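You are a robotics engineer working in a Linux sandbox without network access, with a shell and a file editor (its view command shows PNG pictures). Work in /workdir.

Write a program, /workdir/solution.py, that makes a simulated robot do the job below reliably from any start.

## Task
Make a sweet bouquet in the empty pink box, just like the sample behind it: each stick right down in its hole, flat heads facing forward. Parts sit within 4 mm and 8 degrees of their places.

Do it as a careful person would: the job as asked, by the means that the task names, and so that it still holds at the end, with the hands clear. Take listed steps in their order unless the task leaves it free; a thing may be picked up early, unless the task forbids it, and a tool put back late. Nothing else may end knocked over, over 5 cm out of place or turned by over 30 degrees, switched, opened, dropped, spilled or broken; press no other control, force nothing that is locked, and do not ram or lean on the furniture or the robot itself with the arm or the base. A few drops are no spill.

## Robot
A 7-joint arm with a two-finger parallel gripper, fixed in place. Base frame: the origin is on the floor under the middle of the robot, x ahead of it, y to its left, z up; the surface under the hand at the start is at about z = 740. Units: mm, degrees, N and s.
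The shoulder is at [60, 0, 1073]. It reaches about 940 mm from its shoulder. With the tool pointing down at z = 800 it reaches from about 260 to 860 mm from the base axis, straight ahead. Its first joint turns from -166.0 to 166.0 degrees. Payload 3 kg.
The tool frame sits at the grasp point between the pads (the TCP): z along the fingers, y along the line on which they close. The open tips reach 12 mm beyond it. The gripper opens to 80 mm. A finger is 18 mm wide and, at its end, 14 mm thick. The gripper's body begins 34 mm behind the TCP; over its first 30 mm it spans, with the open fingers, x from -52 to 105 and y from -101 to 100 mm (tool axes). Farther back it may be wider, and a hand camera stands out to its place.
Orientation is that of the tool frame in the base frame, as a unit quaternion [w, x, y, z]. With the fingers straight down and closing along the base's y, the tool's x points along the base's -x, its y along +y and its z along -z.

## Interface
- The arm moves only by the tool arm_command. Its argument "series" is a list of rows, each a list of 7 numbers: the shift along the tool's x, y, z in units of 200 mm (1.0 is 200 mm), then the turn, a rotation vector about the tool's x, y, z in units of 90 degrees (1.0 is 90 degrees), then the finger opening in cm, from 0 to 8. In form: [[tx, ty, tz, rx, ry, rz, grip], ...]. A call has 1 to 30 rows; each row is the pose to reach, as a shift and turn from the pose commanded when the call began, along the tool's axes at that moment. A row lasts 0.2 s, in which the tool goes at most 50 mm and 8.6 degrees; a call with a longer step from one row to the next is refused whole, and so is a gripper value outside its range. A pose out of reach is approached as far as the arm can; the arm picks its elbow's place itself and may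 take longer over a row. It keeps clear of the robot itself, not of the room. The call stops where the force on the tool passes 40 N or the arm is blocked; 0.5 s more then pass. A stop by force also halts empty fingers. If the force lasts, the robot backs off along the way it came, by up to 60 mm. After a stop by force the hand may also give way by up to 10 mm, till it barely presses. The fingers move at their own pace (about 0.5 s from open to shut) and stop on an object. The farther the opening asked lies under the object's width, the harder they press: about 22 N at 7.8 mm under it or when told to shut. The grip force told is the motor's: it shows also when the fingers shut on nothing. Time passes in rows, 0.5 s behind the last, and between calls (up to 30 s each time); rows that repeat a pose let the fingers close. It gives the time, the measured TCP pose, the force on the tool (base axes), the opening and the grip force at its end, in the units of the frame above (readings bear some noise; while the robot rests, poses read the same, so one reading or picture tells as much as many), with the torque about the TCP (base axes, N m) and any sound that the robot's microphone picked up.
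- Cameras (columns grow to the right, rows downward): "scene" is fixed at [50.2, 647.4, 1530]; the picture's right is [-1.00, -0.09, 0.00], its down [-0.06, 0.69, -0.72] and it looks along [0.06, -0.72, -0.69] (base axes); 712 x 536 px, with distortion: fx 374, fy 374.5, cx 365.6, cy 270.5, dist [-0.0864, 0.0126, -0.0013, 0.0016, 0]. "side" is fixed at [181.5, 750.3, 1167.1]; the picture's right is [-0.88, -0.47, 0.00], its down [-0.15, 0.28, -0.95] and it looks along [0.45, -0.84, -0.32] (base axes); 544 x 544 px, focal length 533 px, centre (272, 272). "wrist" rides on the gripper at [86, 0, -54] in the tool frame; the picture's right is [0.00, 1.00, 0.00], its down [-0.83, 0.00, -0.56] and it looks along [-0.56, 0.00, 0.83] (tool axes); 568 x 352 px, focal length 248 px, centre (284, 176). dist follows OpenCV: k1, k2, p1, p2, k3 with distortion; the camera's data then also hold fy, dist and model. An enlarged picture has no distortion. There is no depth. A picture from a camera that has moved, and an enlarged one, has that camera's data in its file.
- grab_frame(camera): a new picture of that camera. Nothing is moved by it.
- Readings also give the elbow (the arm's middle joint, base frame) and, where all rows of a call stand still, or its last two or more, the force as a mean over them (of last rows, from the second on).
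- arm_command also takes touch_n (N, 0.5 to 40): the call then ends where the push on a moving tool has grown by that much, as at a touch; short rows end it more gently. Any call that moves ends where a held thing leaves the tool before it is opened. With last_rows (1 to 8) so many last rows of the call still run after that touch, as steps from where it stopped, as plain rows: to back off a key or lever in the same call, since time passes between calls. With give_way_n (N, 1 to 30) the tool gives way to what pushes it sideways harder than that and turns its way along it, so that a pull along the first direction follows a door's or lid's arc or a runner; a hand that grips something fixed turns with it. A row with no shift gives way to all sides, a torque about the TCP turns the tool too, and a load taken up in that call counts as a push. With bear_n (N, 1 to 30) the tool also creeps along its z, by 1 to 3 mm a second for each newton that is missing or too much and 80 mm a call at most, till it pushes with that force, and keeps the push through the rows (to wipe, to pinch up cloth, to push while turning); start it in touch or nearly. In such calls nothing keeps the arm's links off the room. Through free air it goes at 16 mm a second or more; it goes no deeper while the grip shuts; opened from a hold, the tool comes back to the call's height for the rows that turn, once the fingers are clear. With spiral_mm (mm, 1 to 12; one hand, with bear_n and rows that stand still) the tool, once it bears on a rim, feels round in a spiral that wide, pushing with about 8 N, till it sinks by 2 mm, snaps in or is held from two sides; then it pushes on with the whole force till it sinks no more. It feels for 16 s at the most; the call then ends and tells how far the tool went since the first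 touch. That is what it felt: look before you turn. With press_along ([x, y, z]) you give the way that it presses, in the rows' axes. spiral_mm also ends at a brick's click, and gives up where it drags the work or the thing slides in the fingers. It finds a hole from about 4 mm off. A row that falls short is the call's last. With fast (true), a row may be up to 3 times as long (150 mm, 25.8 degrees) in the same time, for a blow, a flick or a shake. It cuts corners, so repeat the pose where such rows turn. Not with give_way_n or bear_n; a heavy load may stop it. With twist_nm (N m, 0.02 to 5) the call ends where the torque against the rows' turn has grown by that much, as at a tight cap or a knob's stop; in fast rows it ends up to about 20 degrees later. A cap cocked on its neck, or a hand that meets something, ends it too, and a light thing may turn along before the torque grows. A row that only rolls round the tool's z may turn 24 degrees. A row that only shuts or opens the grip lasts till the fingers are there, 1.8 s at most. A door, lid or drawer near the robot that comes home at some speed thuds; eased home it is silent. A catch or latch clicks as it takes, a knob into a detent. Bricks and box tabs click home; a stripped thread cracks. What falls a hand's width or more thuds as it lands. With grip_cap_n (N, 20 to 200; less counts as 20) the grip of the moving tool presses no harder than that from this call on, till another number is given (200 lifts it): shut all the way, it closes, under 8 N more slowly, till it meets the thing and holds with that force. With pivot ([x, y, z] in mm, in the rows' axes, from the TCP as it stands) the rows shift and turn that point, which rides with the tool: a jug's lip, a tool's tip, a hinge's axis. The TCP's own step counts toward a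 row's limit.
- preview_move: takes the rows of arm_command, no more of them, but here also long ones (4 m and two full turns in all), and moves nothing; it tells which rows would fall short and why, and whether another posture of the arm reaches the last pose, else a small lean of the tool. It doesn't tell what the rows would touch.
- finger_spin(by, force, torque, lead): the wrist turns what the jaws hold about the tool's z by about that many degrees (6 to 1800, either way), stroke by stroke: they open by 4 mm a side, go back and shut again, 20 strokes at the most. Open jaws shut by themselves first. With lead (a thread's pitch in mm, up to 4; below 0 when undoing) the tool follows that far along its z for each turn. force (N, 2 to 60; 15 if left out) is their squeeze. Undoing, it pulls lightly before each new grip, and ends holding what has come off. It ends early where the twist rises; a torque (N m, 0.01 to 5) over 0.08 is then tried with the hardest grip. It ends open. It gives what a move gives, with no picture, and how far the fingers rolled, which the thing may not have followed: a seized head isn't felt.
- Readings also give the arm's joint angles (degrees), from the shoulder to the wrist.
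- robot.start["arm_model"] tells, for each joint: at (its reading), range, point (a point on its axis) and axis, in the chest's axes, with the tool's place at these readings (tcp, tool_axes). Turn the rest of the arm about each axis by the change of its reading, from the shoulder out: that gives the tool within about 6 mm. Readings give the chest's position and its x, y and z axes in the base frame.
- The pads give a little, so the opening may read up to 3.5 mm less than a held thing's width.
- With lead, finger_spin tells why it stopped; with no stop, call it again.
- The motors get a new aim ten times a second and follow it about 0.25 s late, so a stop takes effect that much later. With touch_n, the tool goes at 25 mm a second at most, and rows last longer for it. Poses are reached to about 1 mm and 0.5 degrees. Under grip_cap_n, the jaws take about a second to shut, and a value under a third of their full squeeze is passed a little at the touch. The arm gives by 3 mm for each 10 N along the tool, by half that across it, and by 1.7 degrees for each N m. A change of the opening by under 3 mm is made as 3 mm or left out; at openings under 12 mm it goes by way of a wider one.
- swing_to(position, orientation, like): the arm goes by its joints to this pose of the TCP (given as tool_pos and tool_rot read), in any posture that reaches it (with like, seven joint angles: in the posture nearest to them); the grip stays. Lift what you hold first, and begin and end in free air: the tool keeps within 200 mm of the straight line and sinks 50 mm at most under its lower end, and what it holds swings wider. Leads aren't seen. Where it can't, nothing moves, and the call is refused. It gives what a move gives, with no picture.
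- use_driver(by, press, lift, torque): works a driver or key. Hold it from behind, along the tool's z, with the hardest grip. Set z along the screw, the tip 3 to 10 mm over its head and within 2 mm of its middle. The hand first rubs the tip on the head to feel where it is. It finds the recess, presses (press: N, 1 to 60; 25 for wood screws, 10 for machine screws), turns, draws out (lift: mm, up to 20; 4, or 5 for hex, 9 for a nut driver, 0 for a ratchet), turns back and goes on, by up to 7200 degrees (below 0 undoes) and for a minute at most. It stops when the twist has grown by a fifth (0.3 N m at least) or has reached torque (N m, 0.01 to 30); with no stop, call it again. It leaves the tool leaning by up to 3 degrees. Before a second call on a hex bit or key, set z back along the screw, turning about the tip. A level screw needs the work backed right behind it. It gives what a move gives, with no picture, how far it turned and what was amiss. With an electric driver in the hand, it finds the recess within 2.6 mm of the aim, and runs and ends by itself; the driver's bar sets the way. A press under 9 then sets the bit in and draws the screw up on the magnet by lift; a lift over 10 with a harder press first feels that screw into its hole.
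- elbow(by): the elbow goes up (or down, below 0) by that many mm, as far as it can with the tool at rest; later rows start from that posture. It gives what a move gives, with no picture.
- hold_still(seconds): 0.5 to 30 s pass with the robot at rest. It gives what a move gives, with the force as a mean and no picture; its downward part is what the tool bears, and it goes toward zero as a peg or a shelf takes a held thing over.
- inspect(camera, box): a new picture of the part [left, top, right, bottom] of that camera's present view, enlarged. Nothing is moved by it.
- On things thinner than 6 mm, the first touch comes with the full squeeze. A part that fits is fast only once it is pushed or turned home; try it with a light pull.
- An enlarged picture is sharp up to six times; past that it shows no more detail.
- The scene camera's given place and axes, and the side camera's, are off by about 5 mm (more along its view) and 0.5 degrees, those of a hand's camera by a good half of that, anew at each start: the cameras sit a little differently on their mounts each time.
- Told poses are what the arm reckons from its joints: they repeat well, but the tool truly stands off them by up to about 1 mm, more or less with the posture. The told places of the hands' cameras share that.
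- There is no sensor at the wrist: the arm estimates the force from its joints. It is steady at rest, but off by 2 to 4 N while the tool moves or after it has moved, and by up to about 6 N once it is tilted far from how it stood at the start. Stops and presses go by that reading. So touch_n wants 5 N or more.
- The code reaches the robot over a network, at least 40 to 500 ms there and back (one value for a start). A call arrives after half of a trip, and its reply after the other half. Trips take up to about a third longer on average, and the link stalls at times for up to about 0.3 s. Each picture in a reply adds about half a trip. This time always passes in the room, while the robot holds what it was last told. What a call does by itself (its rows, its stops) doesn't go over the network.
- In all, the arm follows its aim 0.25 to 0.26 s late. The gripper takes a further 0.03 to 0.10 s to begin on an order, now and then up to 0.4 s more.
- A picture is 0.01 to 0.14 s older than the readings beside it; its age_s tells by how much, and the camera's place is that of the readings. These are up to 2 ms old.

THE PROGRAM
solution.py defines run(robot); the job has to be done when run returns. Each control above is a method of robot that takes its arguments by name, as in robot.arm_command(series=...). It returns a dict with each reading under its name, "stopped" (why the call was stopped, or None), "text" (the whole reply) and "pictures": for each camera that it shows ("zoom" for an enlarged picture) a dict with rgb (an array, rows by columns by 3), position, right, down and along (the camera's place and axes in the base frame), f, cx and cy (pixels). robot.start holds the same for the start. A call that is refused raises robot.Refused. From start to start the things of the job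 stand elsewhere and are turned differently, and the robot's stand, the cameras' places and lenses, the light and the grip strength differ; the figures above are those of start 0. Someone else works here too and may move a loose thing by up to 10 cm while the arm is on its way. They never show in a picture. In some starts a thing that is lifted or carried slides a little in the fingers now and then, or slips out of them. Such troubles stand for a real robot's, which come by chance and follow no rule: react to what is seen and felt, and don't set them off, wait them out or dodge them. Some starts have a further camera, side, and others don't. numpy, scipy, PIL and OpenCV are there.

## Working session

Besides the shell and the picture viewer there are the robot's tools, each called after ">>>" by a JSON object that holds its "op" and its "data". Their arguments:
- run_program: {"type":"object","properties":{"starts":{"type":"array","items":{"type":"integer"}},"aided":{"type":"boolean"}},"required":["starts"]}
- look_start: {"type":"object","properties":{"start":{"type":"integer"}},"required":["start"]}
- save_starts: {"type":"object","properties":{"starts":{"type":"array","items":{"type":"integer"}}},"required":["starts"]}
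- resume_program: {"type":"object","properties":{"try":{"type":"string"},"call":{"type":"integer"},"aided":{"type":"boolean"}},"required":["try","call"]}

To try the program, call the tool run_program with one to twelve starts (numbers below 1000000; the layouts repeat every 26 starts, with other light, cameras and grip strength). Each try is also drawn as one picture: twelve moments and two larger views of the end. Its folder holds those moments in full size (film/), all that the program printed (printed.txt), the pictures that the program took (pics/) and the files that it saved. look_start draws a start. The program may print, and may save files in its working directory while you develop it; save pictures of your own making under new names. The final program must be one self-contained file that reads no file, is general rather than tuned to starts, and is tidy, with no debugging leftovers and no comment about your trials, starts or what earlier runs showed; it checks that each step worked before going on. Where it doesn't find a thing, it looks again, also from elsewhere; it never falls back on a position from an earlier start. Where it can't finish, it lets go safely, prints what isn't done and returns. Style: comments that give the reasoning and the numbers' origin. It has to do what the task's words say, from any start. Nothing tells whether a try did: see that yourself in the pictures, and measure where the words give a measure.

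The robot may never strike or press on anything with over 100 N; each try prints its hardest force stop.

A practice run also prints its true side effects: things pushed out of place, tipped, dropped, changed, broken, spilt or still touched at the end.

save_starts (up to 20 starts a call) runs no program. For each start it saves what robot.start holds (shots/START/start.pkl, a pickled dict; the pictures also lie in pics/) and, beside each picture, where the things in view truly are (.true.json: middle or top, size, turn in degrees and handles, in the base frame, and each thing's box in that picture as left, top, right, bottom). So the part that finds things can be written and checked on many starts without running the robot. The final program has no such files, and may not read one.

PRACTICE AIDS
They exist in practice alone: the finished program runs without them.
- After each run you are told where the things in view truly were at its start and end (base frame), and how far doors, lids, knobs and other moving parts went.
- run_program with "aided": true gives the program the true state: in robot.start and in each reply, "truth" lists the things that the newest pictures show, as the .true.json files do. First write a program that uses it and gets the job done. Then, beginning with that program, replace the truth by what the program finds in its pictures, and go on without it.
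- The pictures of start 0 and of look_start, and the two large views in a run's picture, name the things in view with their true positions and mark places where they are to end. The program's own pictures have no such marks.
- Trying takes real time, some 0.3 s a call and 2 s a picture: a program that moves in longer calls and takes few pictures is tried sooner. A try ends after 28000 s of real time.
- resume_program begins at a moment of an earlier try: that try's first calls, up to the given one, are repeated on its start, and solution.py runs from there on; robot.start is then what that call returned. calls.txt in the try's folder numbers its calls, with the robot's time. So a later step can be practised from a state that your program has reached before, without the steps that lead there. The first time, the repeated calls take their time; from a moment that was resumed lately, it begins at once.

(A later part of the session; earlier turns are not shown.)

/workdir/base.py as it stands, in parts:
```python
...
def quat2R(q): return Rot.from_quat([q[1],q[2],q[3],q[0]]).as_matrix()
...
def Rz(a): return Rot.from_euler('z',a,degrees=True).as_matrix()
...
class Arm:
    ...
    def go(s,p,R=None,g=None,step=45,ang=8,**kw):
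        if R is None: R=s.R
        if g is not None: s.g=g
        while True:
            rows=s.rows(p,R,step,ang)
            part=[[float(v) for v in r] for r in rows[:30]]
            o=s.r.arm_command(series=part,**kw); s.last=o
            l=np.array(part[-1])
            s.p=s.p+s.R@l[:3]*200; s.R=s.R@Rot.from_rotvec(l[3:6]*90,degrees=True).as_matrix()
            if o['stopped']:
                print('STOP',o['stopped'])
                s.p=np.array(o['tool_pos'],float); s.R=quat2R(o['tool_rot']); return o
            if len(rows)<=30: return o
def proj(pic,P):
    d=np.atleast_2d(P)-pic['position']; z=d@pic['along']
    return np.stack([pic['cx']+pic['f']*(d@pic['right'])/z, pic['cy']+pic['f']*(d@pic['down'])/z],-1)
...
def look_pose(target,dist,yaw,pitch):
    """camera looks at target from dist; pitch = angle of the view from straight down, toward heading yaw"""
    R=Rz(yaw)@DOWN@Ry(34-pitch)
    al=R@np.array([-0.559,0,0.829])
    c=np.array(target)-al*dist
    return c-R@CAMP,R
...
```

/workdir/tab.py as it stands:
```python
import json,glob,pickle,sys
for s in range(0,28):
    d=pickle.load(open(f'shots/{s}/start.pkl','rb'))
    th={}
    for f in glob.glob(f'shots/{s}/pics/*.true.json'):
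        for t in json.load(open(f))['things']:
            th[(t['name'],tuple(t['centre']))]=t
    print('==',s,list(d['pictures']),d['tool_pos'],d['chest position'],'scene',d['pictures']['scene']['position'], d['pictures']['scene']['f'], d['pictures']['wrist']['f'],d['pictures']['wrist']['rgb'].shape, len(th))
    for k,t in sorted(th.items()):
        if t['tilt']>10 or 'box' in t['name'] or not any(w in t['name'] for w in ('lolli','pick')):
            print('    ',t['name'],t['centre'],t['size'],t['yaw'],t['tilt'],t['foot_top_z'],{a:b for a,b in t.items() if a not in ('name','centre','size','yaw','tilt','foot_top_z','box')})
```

```bash
cd /workdir; cat > gm.py <<'E'
import pickle,cv2,numpy as np,sys
out=pickle.load(open('runs/006_start14/geo.pkl','rb'))
def mont(ims,n,fn):
    ims=list(ims)
    while len(ims)%n: ims.append(np.zeros_like(ims[0]))
    cv2.imwrite(fn,np.vstack([np.hstack(ims[i:i+n]) for i in range(0,len(ims),n)])[:,:,::-1])
mont([o[3]['rgb'] for o in out if o[0]=='sample'],3,'v/a.png')
mont([o[3]['rgb'] for o in out if o[0]=='stand']+[o[3]['rgb'] for o in out if o[0]=='box'][:3],3,'v/b.png')
E
python3 gm.py
```

```text
(no output)
```

View /workdir/v/a.png

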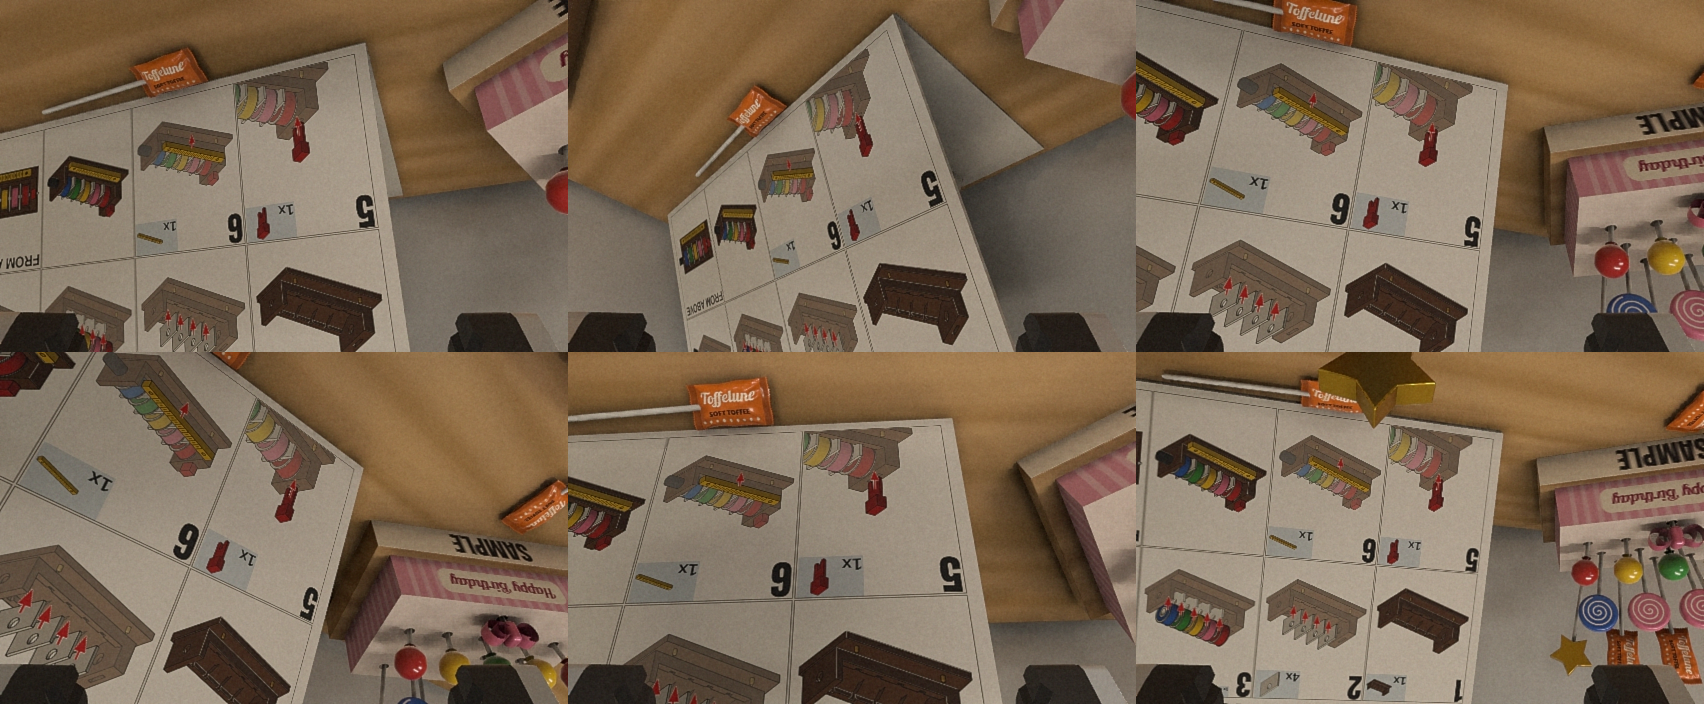

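View /workdir/v/b.png

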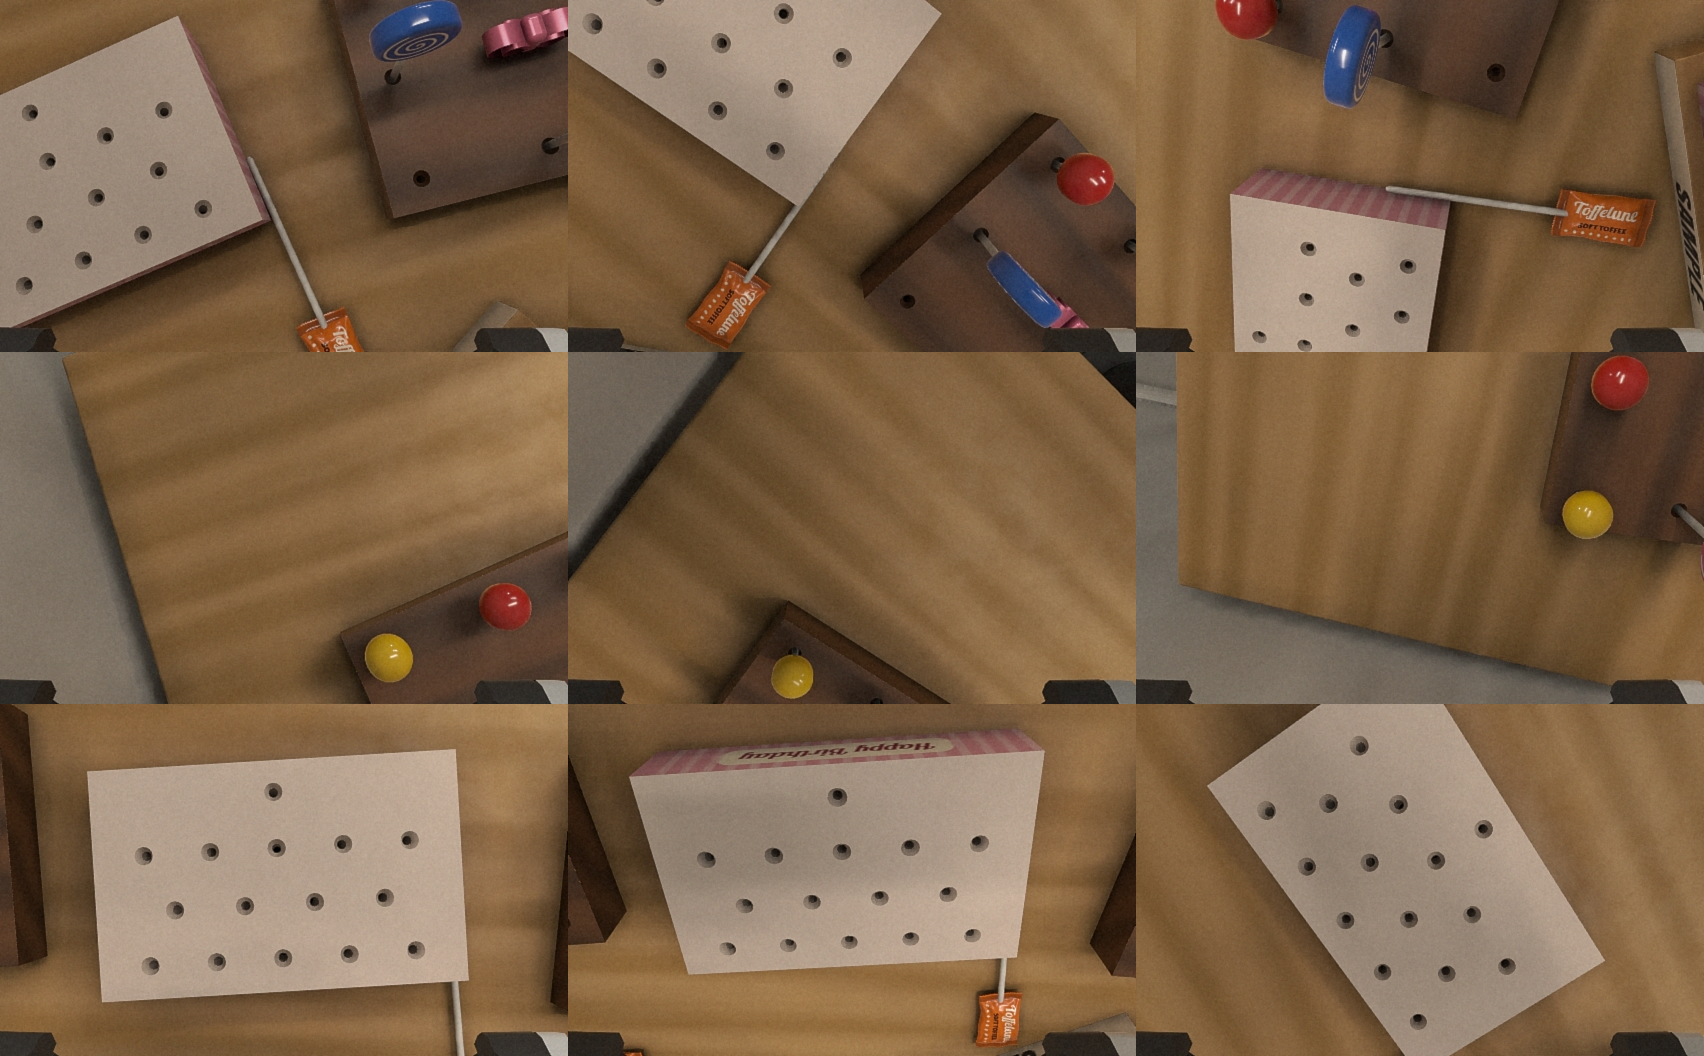

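```bash
cd /workdir; cat > t.py <<'E'
from base import *
out=pickle.load(open('runs/006_start14/geo.pkl','rb'))
B=[606,-21,785]
for (yaw,pitch),o in zip(((0,0),(0,30),(60,10),(100,25),(-60,10),(-100,25),(-150,15),(0,-15)),out):
    p,R=look_pose(B,290,yaw,pitch)
    print(yaw,pitch,np.round(np.array(o[1])-p,1),np.round(Rot.from_matrix(R.T@quat2R(o[2])).as_rotvec(degrees=True),2))
E
python3 t.py; sed -n 18,26p runs/006_start14/calls.txt
```

```text
0 0 [-0.4  0.1  0.1] [ 0.11 -0.03  0.03]
0 30 [-0.6  0.1  0. ] [-0.34  0.13 -0.01]
60 10 [-0.1  0.2  0. ] [-0.1   0.1   0.24]
100 25 [-0.2  0.1 -0. ] [-0.11 -0.21 -0.1 ]
-60 10 [-0.4 -0.3 -0.4] [-0.07  0.14  0.09]
-100 25 [-0.4 -0.2  0.4] [-0.17  0.14 -0.08]
-150 15 [-0.5 -0.2 -0.5] [ 0.18 -0.12  0.07]
0 -15 [-12.2   0.2   2. ] [-11.06  -1.43  16.49]
18 21.3 s inspect
19 23.7 s arm_command
20 24.8 s hold_still
21 24.9 s inspect
22 29.1 s arm_command
23 30.2 s hold_still
24 30.3 s inspect
25 32.7 s arm_command
26 33.8 s hold_still
```

```bash
cd /workdir; python3 - <<'E'
s=open('base.py').read()
s=s.replace("""            if o['stopped']:
                print('STOP',o['stopped'])
""","""            if o['stopped'] or np.linalg.norm(s.p-o['tool_pos'])>3 or Rot.from_matrix(s.R.T@quat2R(o['tool_rot'])).magnitude()>0.03:
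                print('STOP',o['stopped'],{k:v for k,v in o.items() if k not in ('text','truth','pictures','chest axes','chest position')})
""")
open('base.py','w').write(s)
E
cat base.py > solution.py; cat >> solution.py <<'E'
def run(robot):
    a=Arm(robot)
    out=[]
    def shot(tag,T,dist,yaw,pitch,z):
        p,R=look_pose(T,dist,yaw,pitch)
        if p[2]<940: print('low',tag,p); return
        o=a.go(p,R); o=robot.hold_still(seconds=0.5)
        w,h=568/z,352/z
        pic=robot.inspect(camera='wrist',box=[284-w/2,176-h/2,284+w/2,176+h/2])['pictures']['zoom']
        out.append((tag,o['tool_pos'],o['tool_rot'],pic))
    o=robot.preview_move(series=[[0,0,0.5,0,0,0,8],[-3,0,0.5,0,0,0,8],[0,0,0,0,0,1.9,8]]); print(o)
    o=robot.preview_move(series=[[0,0,0.5,0,0,0,8]]); print(o)
    for T in ([619,260,776],[588,-276,776]):
        for yaw,pitch in ((0,0),(60,20),(-60,20)):
            shot('stand',T,330,yaw,pitch,2.0)
    S=[890,130,870]
    for yaw,pitch,d in ((0,55,330),(-30,55,330),(35,55,330),(60,50,300),(0,30,300),(15,70,420)):
        shot('sample',S,d,yaw,pitch,1.8)
    pickle.dump(out,open('geo.pkl','wb'))
E
```

```text
(no output)
```

>>> {"op": "run_program", "data": {"starts": [14]}}

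```text
start 14: the program ran to its end; ended at 47 s after 38 calls; force stops 0; side effects: none; picture: runs/007_start14/film.png
truly, at the start (base frame, mm): bouquet box middle [606.0, -21.0, 762.0], turned -86.0 degrees; ball lollipop middle [563.0, 340.0, 785.0], turned -95.0 degrees; ball lollipop middle [551.0, 192.0, 785.0], turned -95.0 degrees; swirl lollipop middle [624.0, 333.0, 806.0], turned -95.0 degrees; bow pick middle [619.0, 260.0, 774.0], turned -95.0 degrees; swirl lollipop middle [613.0, 187.0, 806.0], turned -95.0 degrees; toffee pick middle [685.0, 327.0, 831.0], turned -95.0 degrees; star pick middle [679.0, 253.0, 828.0], turned -95.0 degrees; toffee pick middle [707.0, 95.0, 747.0], turned -85.0 degrees; ball lollipop middle [519.0, -207.0, 785.0], turned -85.0 degrees; ball lollipop middle [525.0, -281.0, 785.0], turned -85.0 degrees; ball lollipop middle [531.0, -354.0, 785.0], turned -85.0 degrees; swirl lollipop middle [582.0, -202.0, 806.0], turned -85.0 degrees; swirl lollipop middle [594.0, -349.0, 806.0], turned -85.0 degrees; star pick middle [642.0, -198.0, 828.0], turned -85.0 degrees; toffee pick middle [817.0, -276.0, 747.0], turned 2.0 degrees
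truly, at the end (base frame, mm): bouquet box middle [606.0, -21.0, 762.0], turned -86.0 degrees; ball lollipop middle [563.0, 340.0, 785.0], turned -95.0 degrees; ball lollipop middle [551.0, 192.0, 785.0], turned -95.0 degrees; swirl lollipop middle [624.0, 333.0, 806.0], turned -95.0 degrees; bow pick middle [619.0, 260.0, 774.0], turned -95.0 degrees; swirl lollipop middle [613.0, 187.0, 806.0], turned -95.0 degrees; toffee pick middle [685.0, 327.0, 831.0], turned -95.0 degrees; star pick middle [679.0, 253.0, 828.0], turned -95.0 degrees; toffee pick middle [707.0, 95.0, 747.0], turned -85.0 degrees; ball lollipop middle [519.0, -207.0, 785.0], turned -85.0 degrees; ball lollipop middle [525.0, -281.0, 785.0], turned -85.0 degrees; ball lollipop middle [531.0, -354.0, 785.0], turned -85.0 degrees; swirl lollipop middle [582.0, -202.0, 806.0], turned -85.0 degrees; swirl lollipop middle [594.0, -349.0, 806.0], turned -85.0 degrees; star pick middle [642.0, -198.0, 828.0], turned -85.0 degrees; toffee pick middle [817.0, -276.0, 747.0], turned 2.0 degrees
{'stopped': None, 'text': 'would fall short: row 2, 3 (row 2: the arm is stretched; short by 280.0 mm and 0.0 degrees; another posture of the arm reaches the last pose)', 'would fall short': 'row 2, 3 (row 2: the arm is stretched; short by 280.0 mm and 0.0 degrees; another posture of the arm reaches the last pose)', 'pictures': {}}
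{'stopped': None, 'text': 'every row is in reach', 'every row is in reach': '', 'pictures': {}}
STOP None {'stopped': None, 'time': 41.1, 'tool_pos': [821.1, 118.0, 1066.1], 'tool_rot': [-0.019, -0.051, 0.998, 0.009], 'contact_force': [0.4, -0.4, 1.0], 'ft_torque': [0.11, -0.04, -0.31], 'gripper_width': 79.9, 'grasp_force': 0.0, 'joint angles': [6.3, 61.1, 8.7, 23.1, -6.4, 98.1, 4.0], 'elbow': [372.9, 47.1, 1154.2], 'out of reach, approached as far as the arm can': 'row 8 (row 8: the arm is stretched; short by 12.0 mm and 6.0 degrees)', "joints allow a turn about the tool's z of": [110.0, -210.0]}
```

```bash
cd /workdir; sed -i 's/006_start14/007_start14/; s/+\[o\[3\]\[.rgb.\] for o in out if o\[0\]==.box.\]\[:3\]//' gm.py; python3 gm.py
```

```text
(no output)
```

View /workdir/v/a.png

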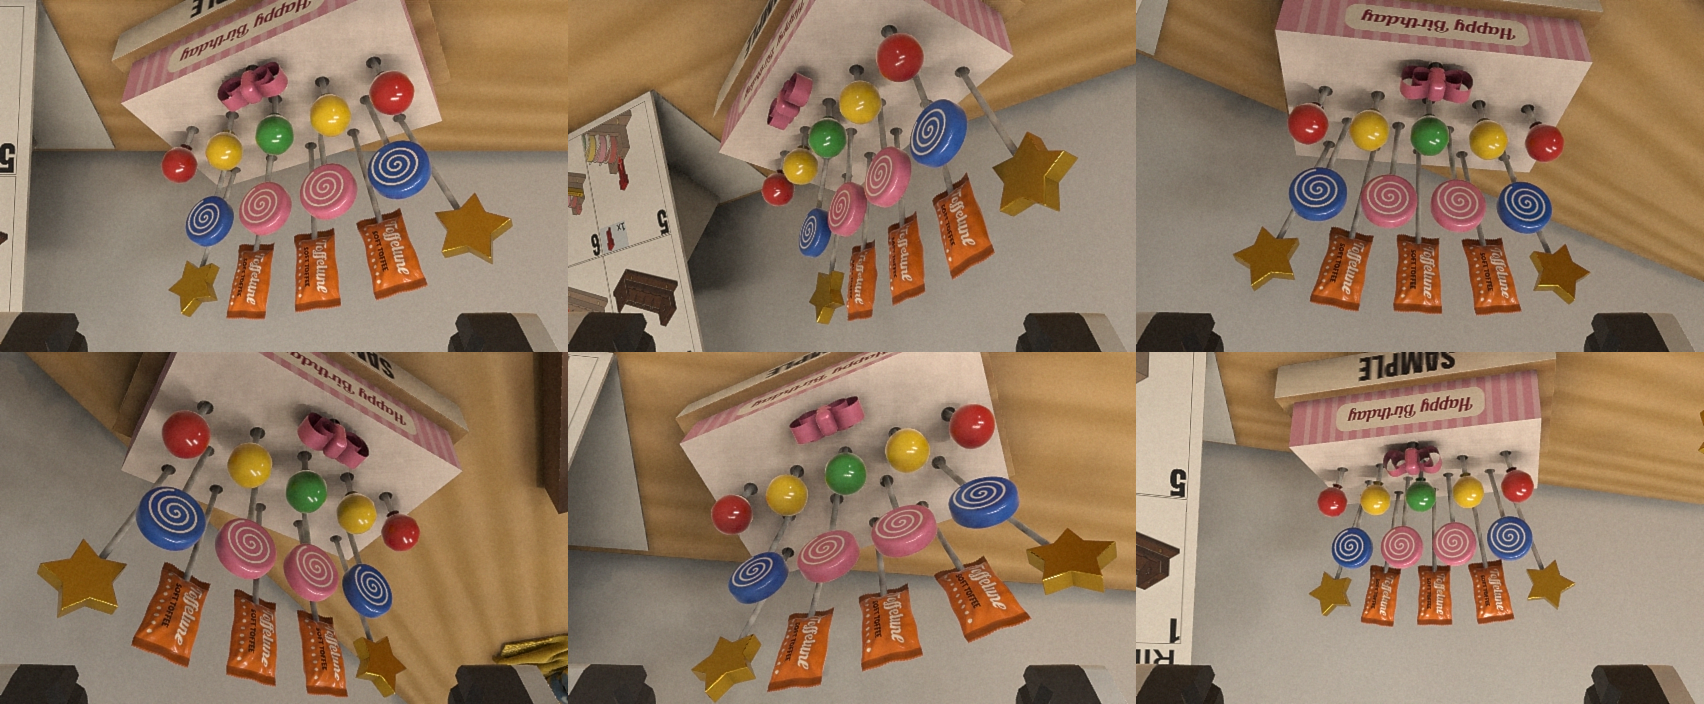

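View /workdir/v/b.png

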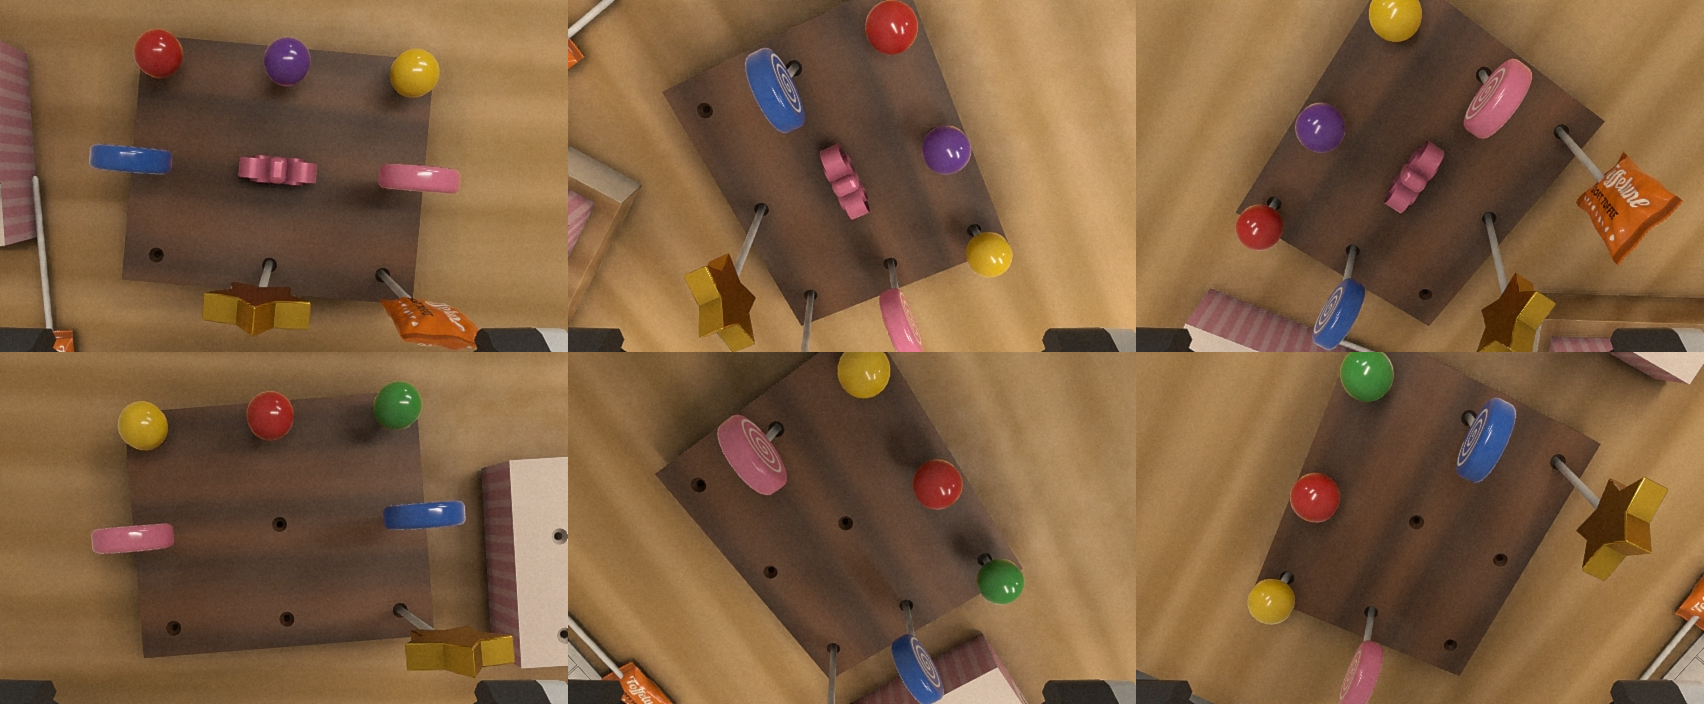

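```bash
cd /workdir; cat > meas1.py <<'E'
from base import *
from scipy.optimize import least_squares
from scipy.ndimage import map_coordinates, gaussian_filter
np.set_printoptions(precision=2,suppress=True,linewidth=150)
out=[o for o in pickle.load(open('runs/006_start14/geo.pkl','rb')) if o[0]=='box']
def camR(p): return np.array([p['right'],p['down'],p['along']])
def corr(p,he):
    R=camR(p); q=dict(p); q['position']=p['position']+R.T@he[:3]; R2=Rot.from_rotvec(he[3:],degrees=True).as_matrix()@R
    q['right'],q['down'],q['along']=R2; return q
def hit(p,uv,z):
    uv=np.atleast_2d(uv); d=np.c_[(uv[:,0]-p['cx'])/p['f'],(uv[:,1]-p['cy'])/p['f'],np.ones(len(uv))]@camR(p)
    return p['position']+d*((z-p['position'][2])/d[:,2])[:,None]
L=np.array([[0,-47]]+[[x,-15] for x in (-76,-38,0,38,76)]+[[x,16] for x in (-60,-20,20,60)]+[[x,47] for x in (-76,-38,0,38,76)],float)
def world(L,b): return np.c_[L@Rz(b[2])[:2,:2].T+b[:2],np.full(len(L),b[3])]
b=np.array([606,-21,-86,785.])
def circ(p,g,C,r0=5,span=2.5):
    th=np.arange(48)*np.pi/24; rs=np.arange(r0-span,r0+span,0.1)
    for it in range(3):
        P=C+np.stack([np.outer(np.cos(th),rs),np.outer(np.sin(th),rs),np.zeros((48,len(rs)))],-1)
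        uv=proj(p,P.reshape(-1,3))+OFF
        if uv.min()<1 or uv[:,0].max()>566 or uv[:,1].max()>350: return None
        v=np.log(map_coordinates(g,[uv[:,1],uv[:,0]],order=3).reshape(48,-1)+5)
        bg=v[:,-5:].mean(1,keepdims=True)
        d=np.gradient(v,axis=1)*(np.abs(v-bg)<0.45)
        k=d.argmax(1); r=rs[k]
        pts=C[:2]+np.c_[np.cos(th),np.sin(th)]*r[:,None]
        s=least_squares(lambda x:np.linalg.norm(pts-x[:2],axis=1)-x[2],[*C[:2],r0],loss='cauchy',f_scale=0.2)
        C=np.array([*s.x[:2],C[2]])
    return C,s.x[2]
import sys
OFF=float(sys.argv[1])
obs=[]
for i,o in enumerate(out):
    p=o[3]; g=gaussian_filter(p['rgb'].astype(float).mean(2),0.6)
    W=world(L,b)
    # coarse
    gs=gaussian_filter(g,4)/gaussian_filter(g,12)
    for j in range(15):
        uv=proj(p,W[j])[0].astype(int)
        if not(14<uv[0]<554 and 14<uv[1]<338): continue
        w=gs[uv[1]-14:uv[1]+15,uv[0]-14:uv[0]+15]; y,x=np.unravel_index(w.argmin(),w.shape)
        C=hit(p,[uv[0]-14+x,uv[1]-14+y],785)[0]
        r=circ(p,g,C)
        if r: obs.append((i,j,proj(p,r[0])[0],r[1]))
print(len(obs),'radius',np.median([o[3] for o in obs]))
def res(x):
    he=x[:6]; W=np.c_[x[7:].reshape(15,2),np.full(15,x[6])]
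    cs=[corr(o[3],he) for o in out]
    return np.concatenate([proj(cs[i],W[j])[0]-uv for i,j,uv,_ in obs])
s=least_squares(res,np.r_[np.zeros(6),785,world(L,b)[:,:2].ravel()],loss='soft_l1',f_scale=0.5)
print('he',s.x[:6],'z',s.x[6],'rms',np.sqrt(np.mean(s.fun**2)),np.median(abs(s.fun)))
r=s.fun.reshape(-1,2)
for i in range(len(out)): print(i,r[[k for k,o in enumerate(obs) if o[0]==i]].mean(0),r[[k for k,o in enumerate(obs) if o[0]==i]].std(0))
W=s.x[7:].reshape(15,2)
s2=least_squares(lambda b:(world(L,[*b,0])[:,:2]-W).ravel(),b[:3]); print(s2.x)
print(((W-s2.x[:2])@Rz(s2.x[2])[:2,:2]).T)
# corners
he=s.x[:6]; c=corr(out[0][3],he)
print(((hit(c,np.array([[87.5,771-704],[456,749-704],[468.5,980.5-704],[102.5,1001.5-704]])-OFF,785)[:,:2]-s2.x[:2])@Rz(s2.x[2])[:2,:2]).T)
np.save('he14.npy',he)
E
python3 meas1.py 0; python3 meas1.py -0.5
```

```text
119 radius 5.1471870865324165
he [ 3.8  -0.71 11.55  0.5  -0.12  0.12] z 785.3716960130123 rms 0.4238998668614273 0.1396640212102227
0 [-0.17 -0.17] [0.15 0.09]
1 [ 0.23 -0.15] [0.16 0.12]
2 [-0.05  0.1 ] [0.44 0.13]
3 [-0.19  0.03] [0.35 0.33]
4 [0.11 0.41] [0.27 0.87]
5 [-0.32  0.2 ] [0.11 0.13]
6 [ 0.45 -0.23] [0.71 0.29]
7 [0.05 0.1 ] [0.1  0.37]
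[605.01 -20.61 -86.31]
[[ -0.02 -74.76 -37.45  -0.03  37.41  74.76 -58.98 -19.73  19.7   59.04 -74.71 -37.34   0.01  37.34  74.76]
 [-46.59 -15.09 -15.21 -15.18 -15.08 -15.09  16.38  16.25  16.35  16.35  46.79  46.79  46.76  46.77  46.8 ]]
[[ 102.76 -103.91 -103.56  102.7 ]
 [ -64.22  -64.04   66.06   65.41]]
119 radius 5.147919432657972
he [ 3.57 -0.73 11.24  0.45 -0.11  0.17] z 785.3682357215288 rms 0.35437166768581563 0.14158294790179582
0 [-0.18 -0.15] [0.11 0.06]
1 [ 0.21 -0.15] [0.16 0.11]
2 [-0.03  0.11] [0.42 0.12]
3 [-0.15  0.05] [0.17 0.24]
4 [0.08 0.27] [0.25 0.67]
5 [-0.29  0.2 ] [0.11 0.13]
6 [ 0.4  -0.19] [0.64 0.14]
7 [0.05 0.1 ] [0.12 0.34]
[605.04 -20.61 -86.25]
[[ -0.01 -74.85 -37.45  -0.02  37.45  74.84 -59.06 -19.78  19.68  59.1  -74.8  -37.38  -0.01  37.44  74.84]
 [-46.66 -15.13 -15.2  -15.18 -15.12 -15.13  16.38  16.24  16.32  16.35  46.82  46.84  46.79  46.84  46.84]]
[[ 102.89 -104.06 -103.65  102.79]
 [ -64.33  -64.14   66.11   65.45]]
```

```bash
cd /workdir; cat > meas2.py <<'E'
import sys; sys.argv=['',-0.5]
exec(open('meas1.py').read().split("def res(x)")[0])
L=np.array([[0,-48]]+[[x,-16] for x in (-76,-38,0,38,76)]+[[x,16] for x in (-60,-20,20,60)]+[[x,47] for x in (-76,-38,0,38,76)],float)
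def res(x):
    W=world(L,x[6:]); cs=[corr(o[3],x[:6]) for o in out]
    return np.concatenate([proj(cs[i],W[j])[0]-uv for i,j,uv,_ in obs])
s=least_squares(res,np.r_[np.zeros(6),b],loss='soft_l1',f_scale=0.5); print(s.x,np.median(abs(s.fun))); he=s.x[:6]; np.save('he14.npy',he)
o7=pickle.load(open('runs/007_start14/geo.pkl','rb'))
S=[corr(o[3],he) for o in o7 if o[0]=='sample']
off=[(0,0),(568,0),(1136,0),(0,352),(568,352),(1136,352)]
def tri(uvs):
    A=np.zeros((3,3));B=np.zeros(3)
    for i,uv in uvs.items():
        p=S[i]; d=np.array([(uv[0]+.5-p['cx'])/p['f'],(uv[1]+.5-p['cy'])/p['f'],1])@camR(p); d/=np.linalg.norm(d)
        M=np.eye(3)-np.outer(d,d); A+=M; B+=M@p['position']
    X=np.linalg.solve(A,B); return X,max(np.linalg.norm(proj(S[i],X)[0]-.5-uv) for i,uv in uvs.items())
def T(l): return tri({i:np.array(u,float)-off[i] for i,u in enumerate(l) if u})
pts=dict(
 redR=[(179,164),(778,189),(1307,122),(401,533),(731,514),(1332,502)],
 yelR=[(224,152),(800,167),(1368,130),(356,515),(787,495),(1375,500)],
 green=[(274,135),(827,138),(1429,134),(306,492),(846,473),(1420,496)],
 yelL=[(330,116),(860,102),(1488,140),(249,465),(907,451),(1468,492)],
 redL=[(391,93),(900,57),(1545,143),(186,435),(971,426),(1517,487)],
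 blueR=[(209,221),(814,233),(1318,194),(367,591),(757,577),(1352,549)],
 pinkR=[(265,208),(846,208),(1388,202),(311,572),(828,556),(1401,547)],
 pinkL=[(328,192),(886,176),(1458,206),(246,548),(903,531),(1453,544)],
 blueL=[(399,170),(938,132),(1524,206),(170,518),(983,502),(1510,539)],
 starR=[(194,287),(825,295),(1267,257),(381,664),(724,666),(1331,593)],
 tofR=[(250,281),(861,281),(1342,269),(323,657),(801,650),(1382,596)],
 tofM=[(317,270),(906,257),(1418,275),(252,638),(890,628),(1434,596)],
 tofL=[(393,254),(963,225),(1492,276),(167,615),(981,601),(1495,592)],
 starL=[(474,227),(1034,174),(1560,273),(83,577),(1072,560),(1550,584)],
 bow=[(252,85),(790,100),(1436,83),(334,440),(826,420),(1414,461)],
 cFR=[(122,101),(720,151),(1275,30),(461,469),(680,443),(1290,446)],
 cFL=[None,None,(1591,63),None,None,(1538,416)],
 cBL=[(441,121),(1012,54),None,(122,470),None,None])
X={k:T(v) for k,v in pts.items()}
def f(x):
    W=np.c_[np.array([[105,-66],[-105,-66],[-105,66]])@Rz(x[2])[:2,:2].T+x[:2],np.full(3,x[3])]
    return (W-[X[k][0] for k in('cFR','cFL','cBL')]).ravel()
s=least_squares(f,[890,130,-70,815]); print(s.x,s.fun)
H=dict(redR=5,yelR=4,green=3,yelL=2,redL=1,blueR=9,pinkR=8,pinkL=7,blueL=6,starR=14,tofR=13,tofM=12,tofL=11,starL=10,bow=0)
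for k,(x,e) in X.items():
    l=(x-[*s.x[:2],s.x[3]])@Rz(s.x[2]); t=''
    if k in H:
        d=l-[*L[H[k]],0]; t=f'fan {np.degrees(np.arctan2(d[0],d[2])):.1f} back {np.degrees(np.arctan2(d[1],d[2])):.1f} len {np.linalg.norm(d):.1f}'
    print(k,l,round(e,1),t)
E
python3 meas2.py
```

```text
119 radius 5.147919432657972
[  3.37  -0.79   7.03   0.45  -0.16   0.38 605.62 -20.59 -86.04 785.21] 0.16666685645293455
[921.4  131.38 -97.67 771.63] [  36.86   -6.01 -119.84   95.58   48.1   -46.37 -132.44  -42.09  166.21]
redR [ 72.03 -72.29 133.99] 113.2 fan -1.7 back -22.8 len 145.4
yelR [ 44.49 -63.06 110.92] 60.8 fan 3.4 back -23.0 len 120.7
green [ 11.96 -54.37  82.72] 1.2 fan 8.2 back -24.9 len 92.0
yelL [-22.12 -51.73  58.72] 75.9 fan 15.1 back -31.3 len 70.5
redL [-44.83 -69.58  57.82] 179.1 fan 28.3 back -42.8 len 84.8
blueR [ 51.81 -50.83 157.61] 98.7 fan -3.0 back -23.0 len 171.4
pinkR [ 14.61 -35.53 133.02] 36.4 fan -2.3 back -21.2 len 142.8
pinkL [-28.7  -22.64 105.53] 41.3 fan -4.7 back -20.1 len 112.7
blueL [-64.07 -31.59  92.39] 151.6 fan -2.5 back -27.3 len 104.0
starR [ 59.41 -43.97 197.53] 134.0 fan -4.8 back -24.7 len 218.1
tofR [ 22.24 -25.51 182.64] 74.0 fan -4.9 back -21.7 len 197.1
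tofM [-26.33  -1.29 159.25] 1.9 fan -9.4 back -16.9 len 168.5
tofL [-76.38   9.46 138.57] 105.1 fan -15.5 back -15.2 len 148.6
starL [-84.81 -38.99 149.04] 261.5 fan -3.4 back -30.0 len 172.3
bow [ 29.9  -80.11  63.43] 2.6 fan 25.2 back -26.9 len 77.1
cFR [ 103.96 -103.34  119.84] 144.7 
cFL [ -44.58 -154.31   46.37] 1.8 
cBL [-164.38  191.64 -166.21] 67.7 
```

```bash
cd /workdir; python3 - <<'E'
s=open('meas2.py').read()
s=s.replace("X={k:T(v)","""for a,b_ in (('redR','redL'),('yelR','yelL'),('blueR','blueL'),('pinkR','pinkL'),('starR','starL'),('tofR','tofL')): pts[a][3],pts[b_][3]=pts[b_][3],pts[a][3]
pts['cFR'][3]=None; pts['cFL'][3]=(461,469); pts['cBL'][3]=None
X={k:T(v)""")
open('meas2.py','w').write(s)
E
python3 meas2.py
```

```text
119 radius 5.147919432657972
[  3.37  -0.79   7.03   0.45  -0.16   0.38 605.62 -20.59 -86.04 785.21] 0.16666685645293455
[880.44 134.18 -61.89 819.2 ] [ 0.24 -1.02  0.06 -0.89  0.19  0.39  0.65  0.83 -0.46]
redR [ 83.8  -16.43  33.11] 1.8 fan 13.3 back -0.7 len 34.0
yelR [ 42.02 -16.15  35.05] 1.2 fan 6.5 back -0.2 len 35.3
green [ -0.31 -16.3   35.15] 1.2 fan -0.5 back -0.5 len 35.2
yelL [-42.57 -15.84  35.  ] 1.7 fan -7.4 back 0.3 len 35.3
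redL [-84.48 -16.16  33.73] 2.1 fan -14.1 back -0.3 len 34.8
blueR [74.32 15.55 69.73] 1.9 fan 11.6 back -0.4 len 71.2
pinkR [24.77 15.99 71.17] 1.5 fan 3.8 back -0.0 len 71.3
pinkL [-24.9   16.01  71.32] 1.7 fan -3.9 back 0.0 len 71.5
blueL [-75.04  16.74  68.72] 2.1 fan -12.3 back 0.6 len 70.3
starR [106.9   46.12 105.89] 3.3 fan 16.3 back -0.5 len 110.3
tofR [ 54.86  49.2  110.18] 4.3 fan 8.7 back 1.1 len 111.5
tofM [ -0.34  49.15 111.69] 1.9 fan -0.2 back 1.1 len 111.7
tofL [-55.75  48.99 110.93] 4.9 fan -9.1 back 1.0 len 112.4
starL [-108.05   47.09  105.25] 3.6 fan -16.9 back 0.0 len 110.0
bow [ -0.81 -47.67  15.86] 2.6 fan -2.9 back 1.2 len 15.9
cFR [103.98 -65.73  -0.06] 1.8 
cFL [-104.41  -65.3    -0.39] 1.9 
cBL [-104.57   65.03    0.46] 1.0 
```

```bash
cd /workdir
mkdir -p src; cat > src/a_geom.py <<'E'
import itertools

import cv2
import numpy as np
from scipy import ndimage
from scipy.optimize import least_squares
from scipy.spatial.transform import Rotation

# ---------------------------------------------------------------- geometry

EX, EY, EZ = np.eye(3)
DOWN = np.diag([-1.0, 1.0, -1.0])       # fingers down, closing along the base's y


def unit(v):
    v = np.asarray(v, float)
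    return v / np.maximum(np.linalg.norm(v, axis=-1, keepdims=True), 1e-9)


def turn(vector):
    """Rotation matrix of a rotation vector in degrees."""
    return Rotation.from_rotvec(vector, degrees=True).as_matrix()


def turn_of(matrix):
    return Rotation.from_matrix(matrix).as_rotvec(degrees=True)


def pose(rot=None, pos=(0, 0, 0)):
    """4x4 pose; takes stacks of rotations and places as well."""
    rot = np.eye(3) if rot is None else np.asarray(rot, float)
    pos = np.asarray(pos, float)
    out = np.zeros(np.broadcast_shapes(rot.shape[:-2], pos.shape[:-1]) + (4, 4))
    out[..., :3, :3], out[..., :3, 3], out[..., 3, 3] = rot, pos, 1
    return out


def inverse(t):
    rot = np.swapaxes(t[..., :3, :3], -1, -2)
    return pose(rot, -(rot @ t[..., :3, 3:])[..., 0])


def carry(t, points):
    """Points given in the frame t, in the frame that t is given in."""
    return np.asarray(points, float) @ t[:3, :3].T + t[:3, 3]


def shifted(t, by):
    out = np.array(t)
    out[..., :3, 3] += by
    return out


def angle_between(a, b):
    return np.degrees(np.arccos(np.clip((unit(a) * unit(b)).sum(-1), -1, 1)))


def heading(v):
    return np.degrees(np.arctan2(v[..., 1], v[..., 0]))


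def wrap(degrees, period=360):
    return (degrees + period / 2) % period - period / 2


def swing(a, b):
    """The shortest rotation that takes direction a to direction b."""
    return turn(unit(np.cross(a, b)) * np.asarray(angle_between(a, b))[..., None])


def lean_and_yaw(rot):
    """A tool orientation as a yaw about the vertical, then a lean (rotation vector)."""
    lean = swing(-EZ, rot[..., :, 2])
    return turn_of(lean), heading(-(np.swapaxes(lean, -1, -2) @ rot)[..., :, 0])


def lattice(*axes):
    return np.stack(np.meshgrid(*axes, indexing="ij"), -1).reshape(-1, len(axes))


def span(low, high, step):
    return np.linspace(low, high, max(2, int(np.ceil((high - low) / step)) + 1))

E
cat > src/b_arm.py <<'E'

# ---------------------------------------------------------------- the arm

class Kinematics:
    """The arm's model as the robot tells it, for many postures at once."""

    def __init__(self, start):
        model = start["arm_model"]
        chest = pose(np.array(start["chest axes"]).T, start["chest position"])
        self.at = np.array(model["at"])
        self.low, self.high = np.array(model["range"]).T
        self.points = carry(chest, model["point"])
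        self.axes = unit(np.array(model["axis"]) @ chest[:3, :3].T)
        self.tool = chest @ pose(np.array(model["tool_axes"]).T, model["tcp"])
        self.cross = [np.cross(np.eye(3), axis) for axis in self.axes]

    def forward(self, q):
        """Tool poses, and a point on and the direction of each joint's axis."""
        rot, pos = np.tile(np.eye(3), (len(q), 1, 1)), np.zeros((len(q), 3))
        points, axes = [], []
        for i, k in enumerate(self.cross):
            a = np.radians(q[:, i] - self.at[i])[:, None, None]
            points.append(rot @ self.points[i] + pos)
            axes.append(rot @ self.axes[i])
            rot = rot @ (np.eye(3) + np.sin(a) * k + (1 - np.cos(a)) * (k @ k))
            pos = points[-1] - rot @ self.points[i]
        return pose(rot, pos) @ self.tool, np.stack(points, 1), np.stack(axes, 1)

    def solve(self, goals, q, steps=4):
        """Damped steps from the postures q toward the goals, with the upper arm drawn to
        its unrolled posture as the robot does it. Gives the postures and what is left."""
        q = np.array(q, float)
        for step in range(steps + 1):
            tool, points, axes = self.forward(q)
            spin = turn_of(goals[:, :3, :3] @ np.swapaxes(tool[:, :3, :3], 1, 2))
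            miss = np.c_[(goals - tool)[:, :3, 3] / 300, np.radians(spin)]
            if step == steps:
                return q, 300 * np.linalg.norm(miss, axis=1)
            jac = np.concatenate([np.cross(axes, tool[:, None, :3, 3] - points) / 300, axes], 2)
            pull = np.zeros_like(q)
            pull[:, 2] = -0.1 * np.radians(q[:, 2]) * (step < steps - 2)
            normal = np.swapaxes(jac, 1, 2) @ jac + 1e-3 * np.eye(6)
            rest = miss - (pull[:, None] @ jac)[:, 0]
            change = np.degrees(pull + (jac @ np.linalg.solve(normal, rest[..., None]))[..., 0])
            change /= np.maximum(1, np.abs(change).max(1, keepdims=True) / 25)
            q = np.clip(q + change, self.low, self.high)

    def posture(self, goals):
        """The elbow-up posture for each tool pose, and how many degrees it keeps from the
        joints' limits (below zero where the pose is out of reach)."""
        bearing = heading(goals[:, :3, 3] - 210 * goals[:, :3, 2] - self.points[0])
        roll = bearing - lean_and_yaw(goals[:, :3, :3])[1]
        middle = (self.low[6] + self.high[6]) / 2
        q = np.tile([0.0, 20, 0, 105, 0, 55, 0], (len(goals), 1))
        q[:, 0], q[:, 6] = bearing, middle + wrap(roll - middle)
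        q, miss = self.solve(goals, q, 14)
        room = np.minimum(q - self.low, self.high - q)
        room[:, 3] = np.minimum(room[:, 3], q[:, 3] - 27)   # the arm is stretched at 27 degrees
        return q, np.where(miss < 1, room.min(1), -1)


class Arm:
    """Moves the tool to poses in the base frame and keeps track of the commanded pose."""

    def __init__(self, robot):
        self.robot = robot
        self.model = Kinematics(robot.start)
        self.reading = robot.start
        self.aim = self.measured()
        self.opening = 80.0

    def measured(self):
        w, x, y, z = self.reading["tool_rot"]
        return pose(Rotation.from_quat([x, y, z, w]).as_matrix(), self.reading["tool_pos"])

    def joints(self):
        return np.array(self.reading["joint angles"], float)

    def width(self):
        return self.reading["gripper_width"]

    def rows(self, poses):
        local = inverse(self.aim) @ np.asarray(poses)
        grip = np.full(len(local), self.opening / 10)
        return np.c_[local[:, :3, 3] / 200, turn_of(local[:, :3, :3]) / 90, grip].tolist()

    def path(self, start, goal, step=40.0, degrees=7.0):
        """Poses along a straight line. Lean and yaw change evenly, the yaw that way round
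        which keeps the last joint inside its range."""
        ends = np.array([start, goal])
        lean, yaw = lean_and_yaw(ends[:, :3, :3])
        q = self.model.posture(ends)[0]
        wanted = (q[1, 0] - q[0, 0]) - (q[1, 6] - q[0, 6])
        change = wanted + wrap(yaw[1] - yaw[0] - wanted)
        shift = goal[:3, 3] - start[:3, 3]
        count = max(np.linalg.norm(shift) / step,
                    (np.linalg.norm(lean[1] - lean[0]) + abs(change)) / degrees, 1)
        s = np.linspace(0, 1, int(np.ceil(count)) + 1)[1:, None]
        rot = turn(lean[0] + s * (lean[1] - lean[0])) @ turn((yaw[0] + s * change) * EZ) @ DOWN
        return pose(rot, start[:3, 3] + s * shift)

    def follow(self, poses, **options):
        """Runs through the poses; tells whether the last one was reached. After a stop, or
        a row that fell short, the robot counts on from where the tool stands."""
        for first in range(0, len(poses), 30):
            part = poses[first:first + 30]
            self.reading = self.robot.arm_command(series=self.rows(part), **options)
            short = any(key.startswith("out of reach") for key in self.reading)
            if self.reading["stopped"] or short:
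                self.aim = self.measured()
                return False
            self.aim = np.array(part[-1])
        return True

    def move(self, goal, step=40.0, **options):
        return self.follow(self.path(self.aim, goal, step), **options)

E
cat src/a_geom.py src/b_arm.py > lib0.py
cat > t.py <<'E'
from lib0 import *
import pickle,time
np.set_printoptions(precision=1,suppress=True,linewidth=150)
d=pickle.load(open('shots/14/start.pkl','rb'))
k=Kinematics(d)
def P(p,q): return pose(Rotation.from_quat([*q[1:],q[0]]).as_matrix(),p)
G=np.array([P([605.3,-20.8,900],[-0.215,0,0.977,-0.001]),P([605.1,-20.7,999.7],[0.173,0,0.985,0]),P([821.1,118,1066.1],[-0.019,-0.051,0.998,0.009]),P([330.1,450.1,1020.1],[0.002,0.928,-0.372,0])])
print(k.posture(G))
t=time.time(); k.posture(np.tile(G,(250,1,1))); print(time.time()-t)
E
python3 t.py
```

```text
(array([[ -1.7,  25.9,  -0.2, 106.2,  -0.9,  72.7,  -1.5],
       [ -2.4,  -1.9,   0.2, 139.4,   1.9,  22.6,  -3.8],
       [  8.4,  57. ,   0.2,  30.3,   1.1,  94.7,   2.7],
       [ 59.1,  -0.4,  -0. , 126.9,  -0. ,  53.7, -77.2]]), array([67.8, 34.6,  3.3, 47.1]))
0.07428622245788574
```

```bash
cd /workdir; cat lib0.py > solution.py; cat >> solution.py <<'E'
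import pickle,time
MOUNT=pose(np.array([[0,1,0],[-0.829,0,-0.559],[-0.559,0,0.829]]).T,[86,0,-54])
def view_pose(arm,eye,target):
    along=unit(np.array(target)-eye)
    rots=swing(EZ,along)@turn(np.arange(0,360,15)[:,None]*EZ) if along[2]>-0.9999 else DOWN@turn(np.arange(0,360,15)[:,None]*EZ)
    T=pose(rots,eye)@inverse(MOUNT)
    q,room=arm.model.posture(T)
    cost=np.abs(q-arm.joints()).max(1)/3+angle_between(T[:,:3,2],-EZ)+1000*(room<10)
    return T[cost.argmin()] if cost.min()<1000 else None
def run(robot):
    t0=time.time()
    arm=Arm(robot)
    tr=robot.start['truth']
    B=np.array([t for t in tr if 'box' in t['name']][0]['centre'])
    yaw=np.mean([t['yaw'] for t in tr if t['tilt']<10 and 'box' not in t['name']])
    u=turn(yaw*EZ)@EX; v=turn(yaw*EZ)@EY
    out=[]
    for a,b,c in ((0,0,0),(-150,-80,0),(-350,-60,0),(-330,110,60),(-110,130,80),(110,130,80),(290,110,60),(310,-100,0),(150,-80,0)):
        eye=B+a*u+b*v; eye[2]=1130
        T=view_pose(arm,eye,eye+c*v-390*EZ)
        if T is None: print('no view',a,b); continue
        ok=arm.move(T)
        if not ok: print('short',a,b,arm.reading['text'])
        out.append((a,b,arm.reading,robot.grab_frame(camera='wrist')['pictures']['wrist'],arm.model.posture(T[None])[0][0]))
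    pickle.dump((robot.start,out),open('survey.pkl','wb'))
    print('t',round(time.time()-t0))
E
```

```text
(no output)
```

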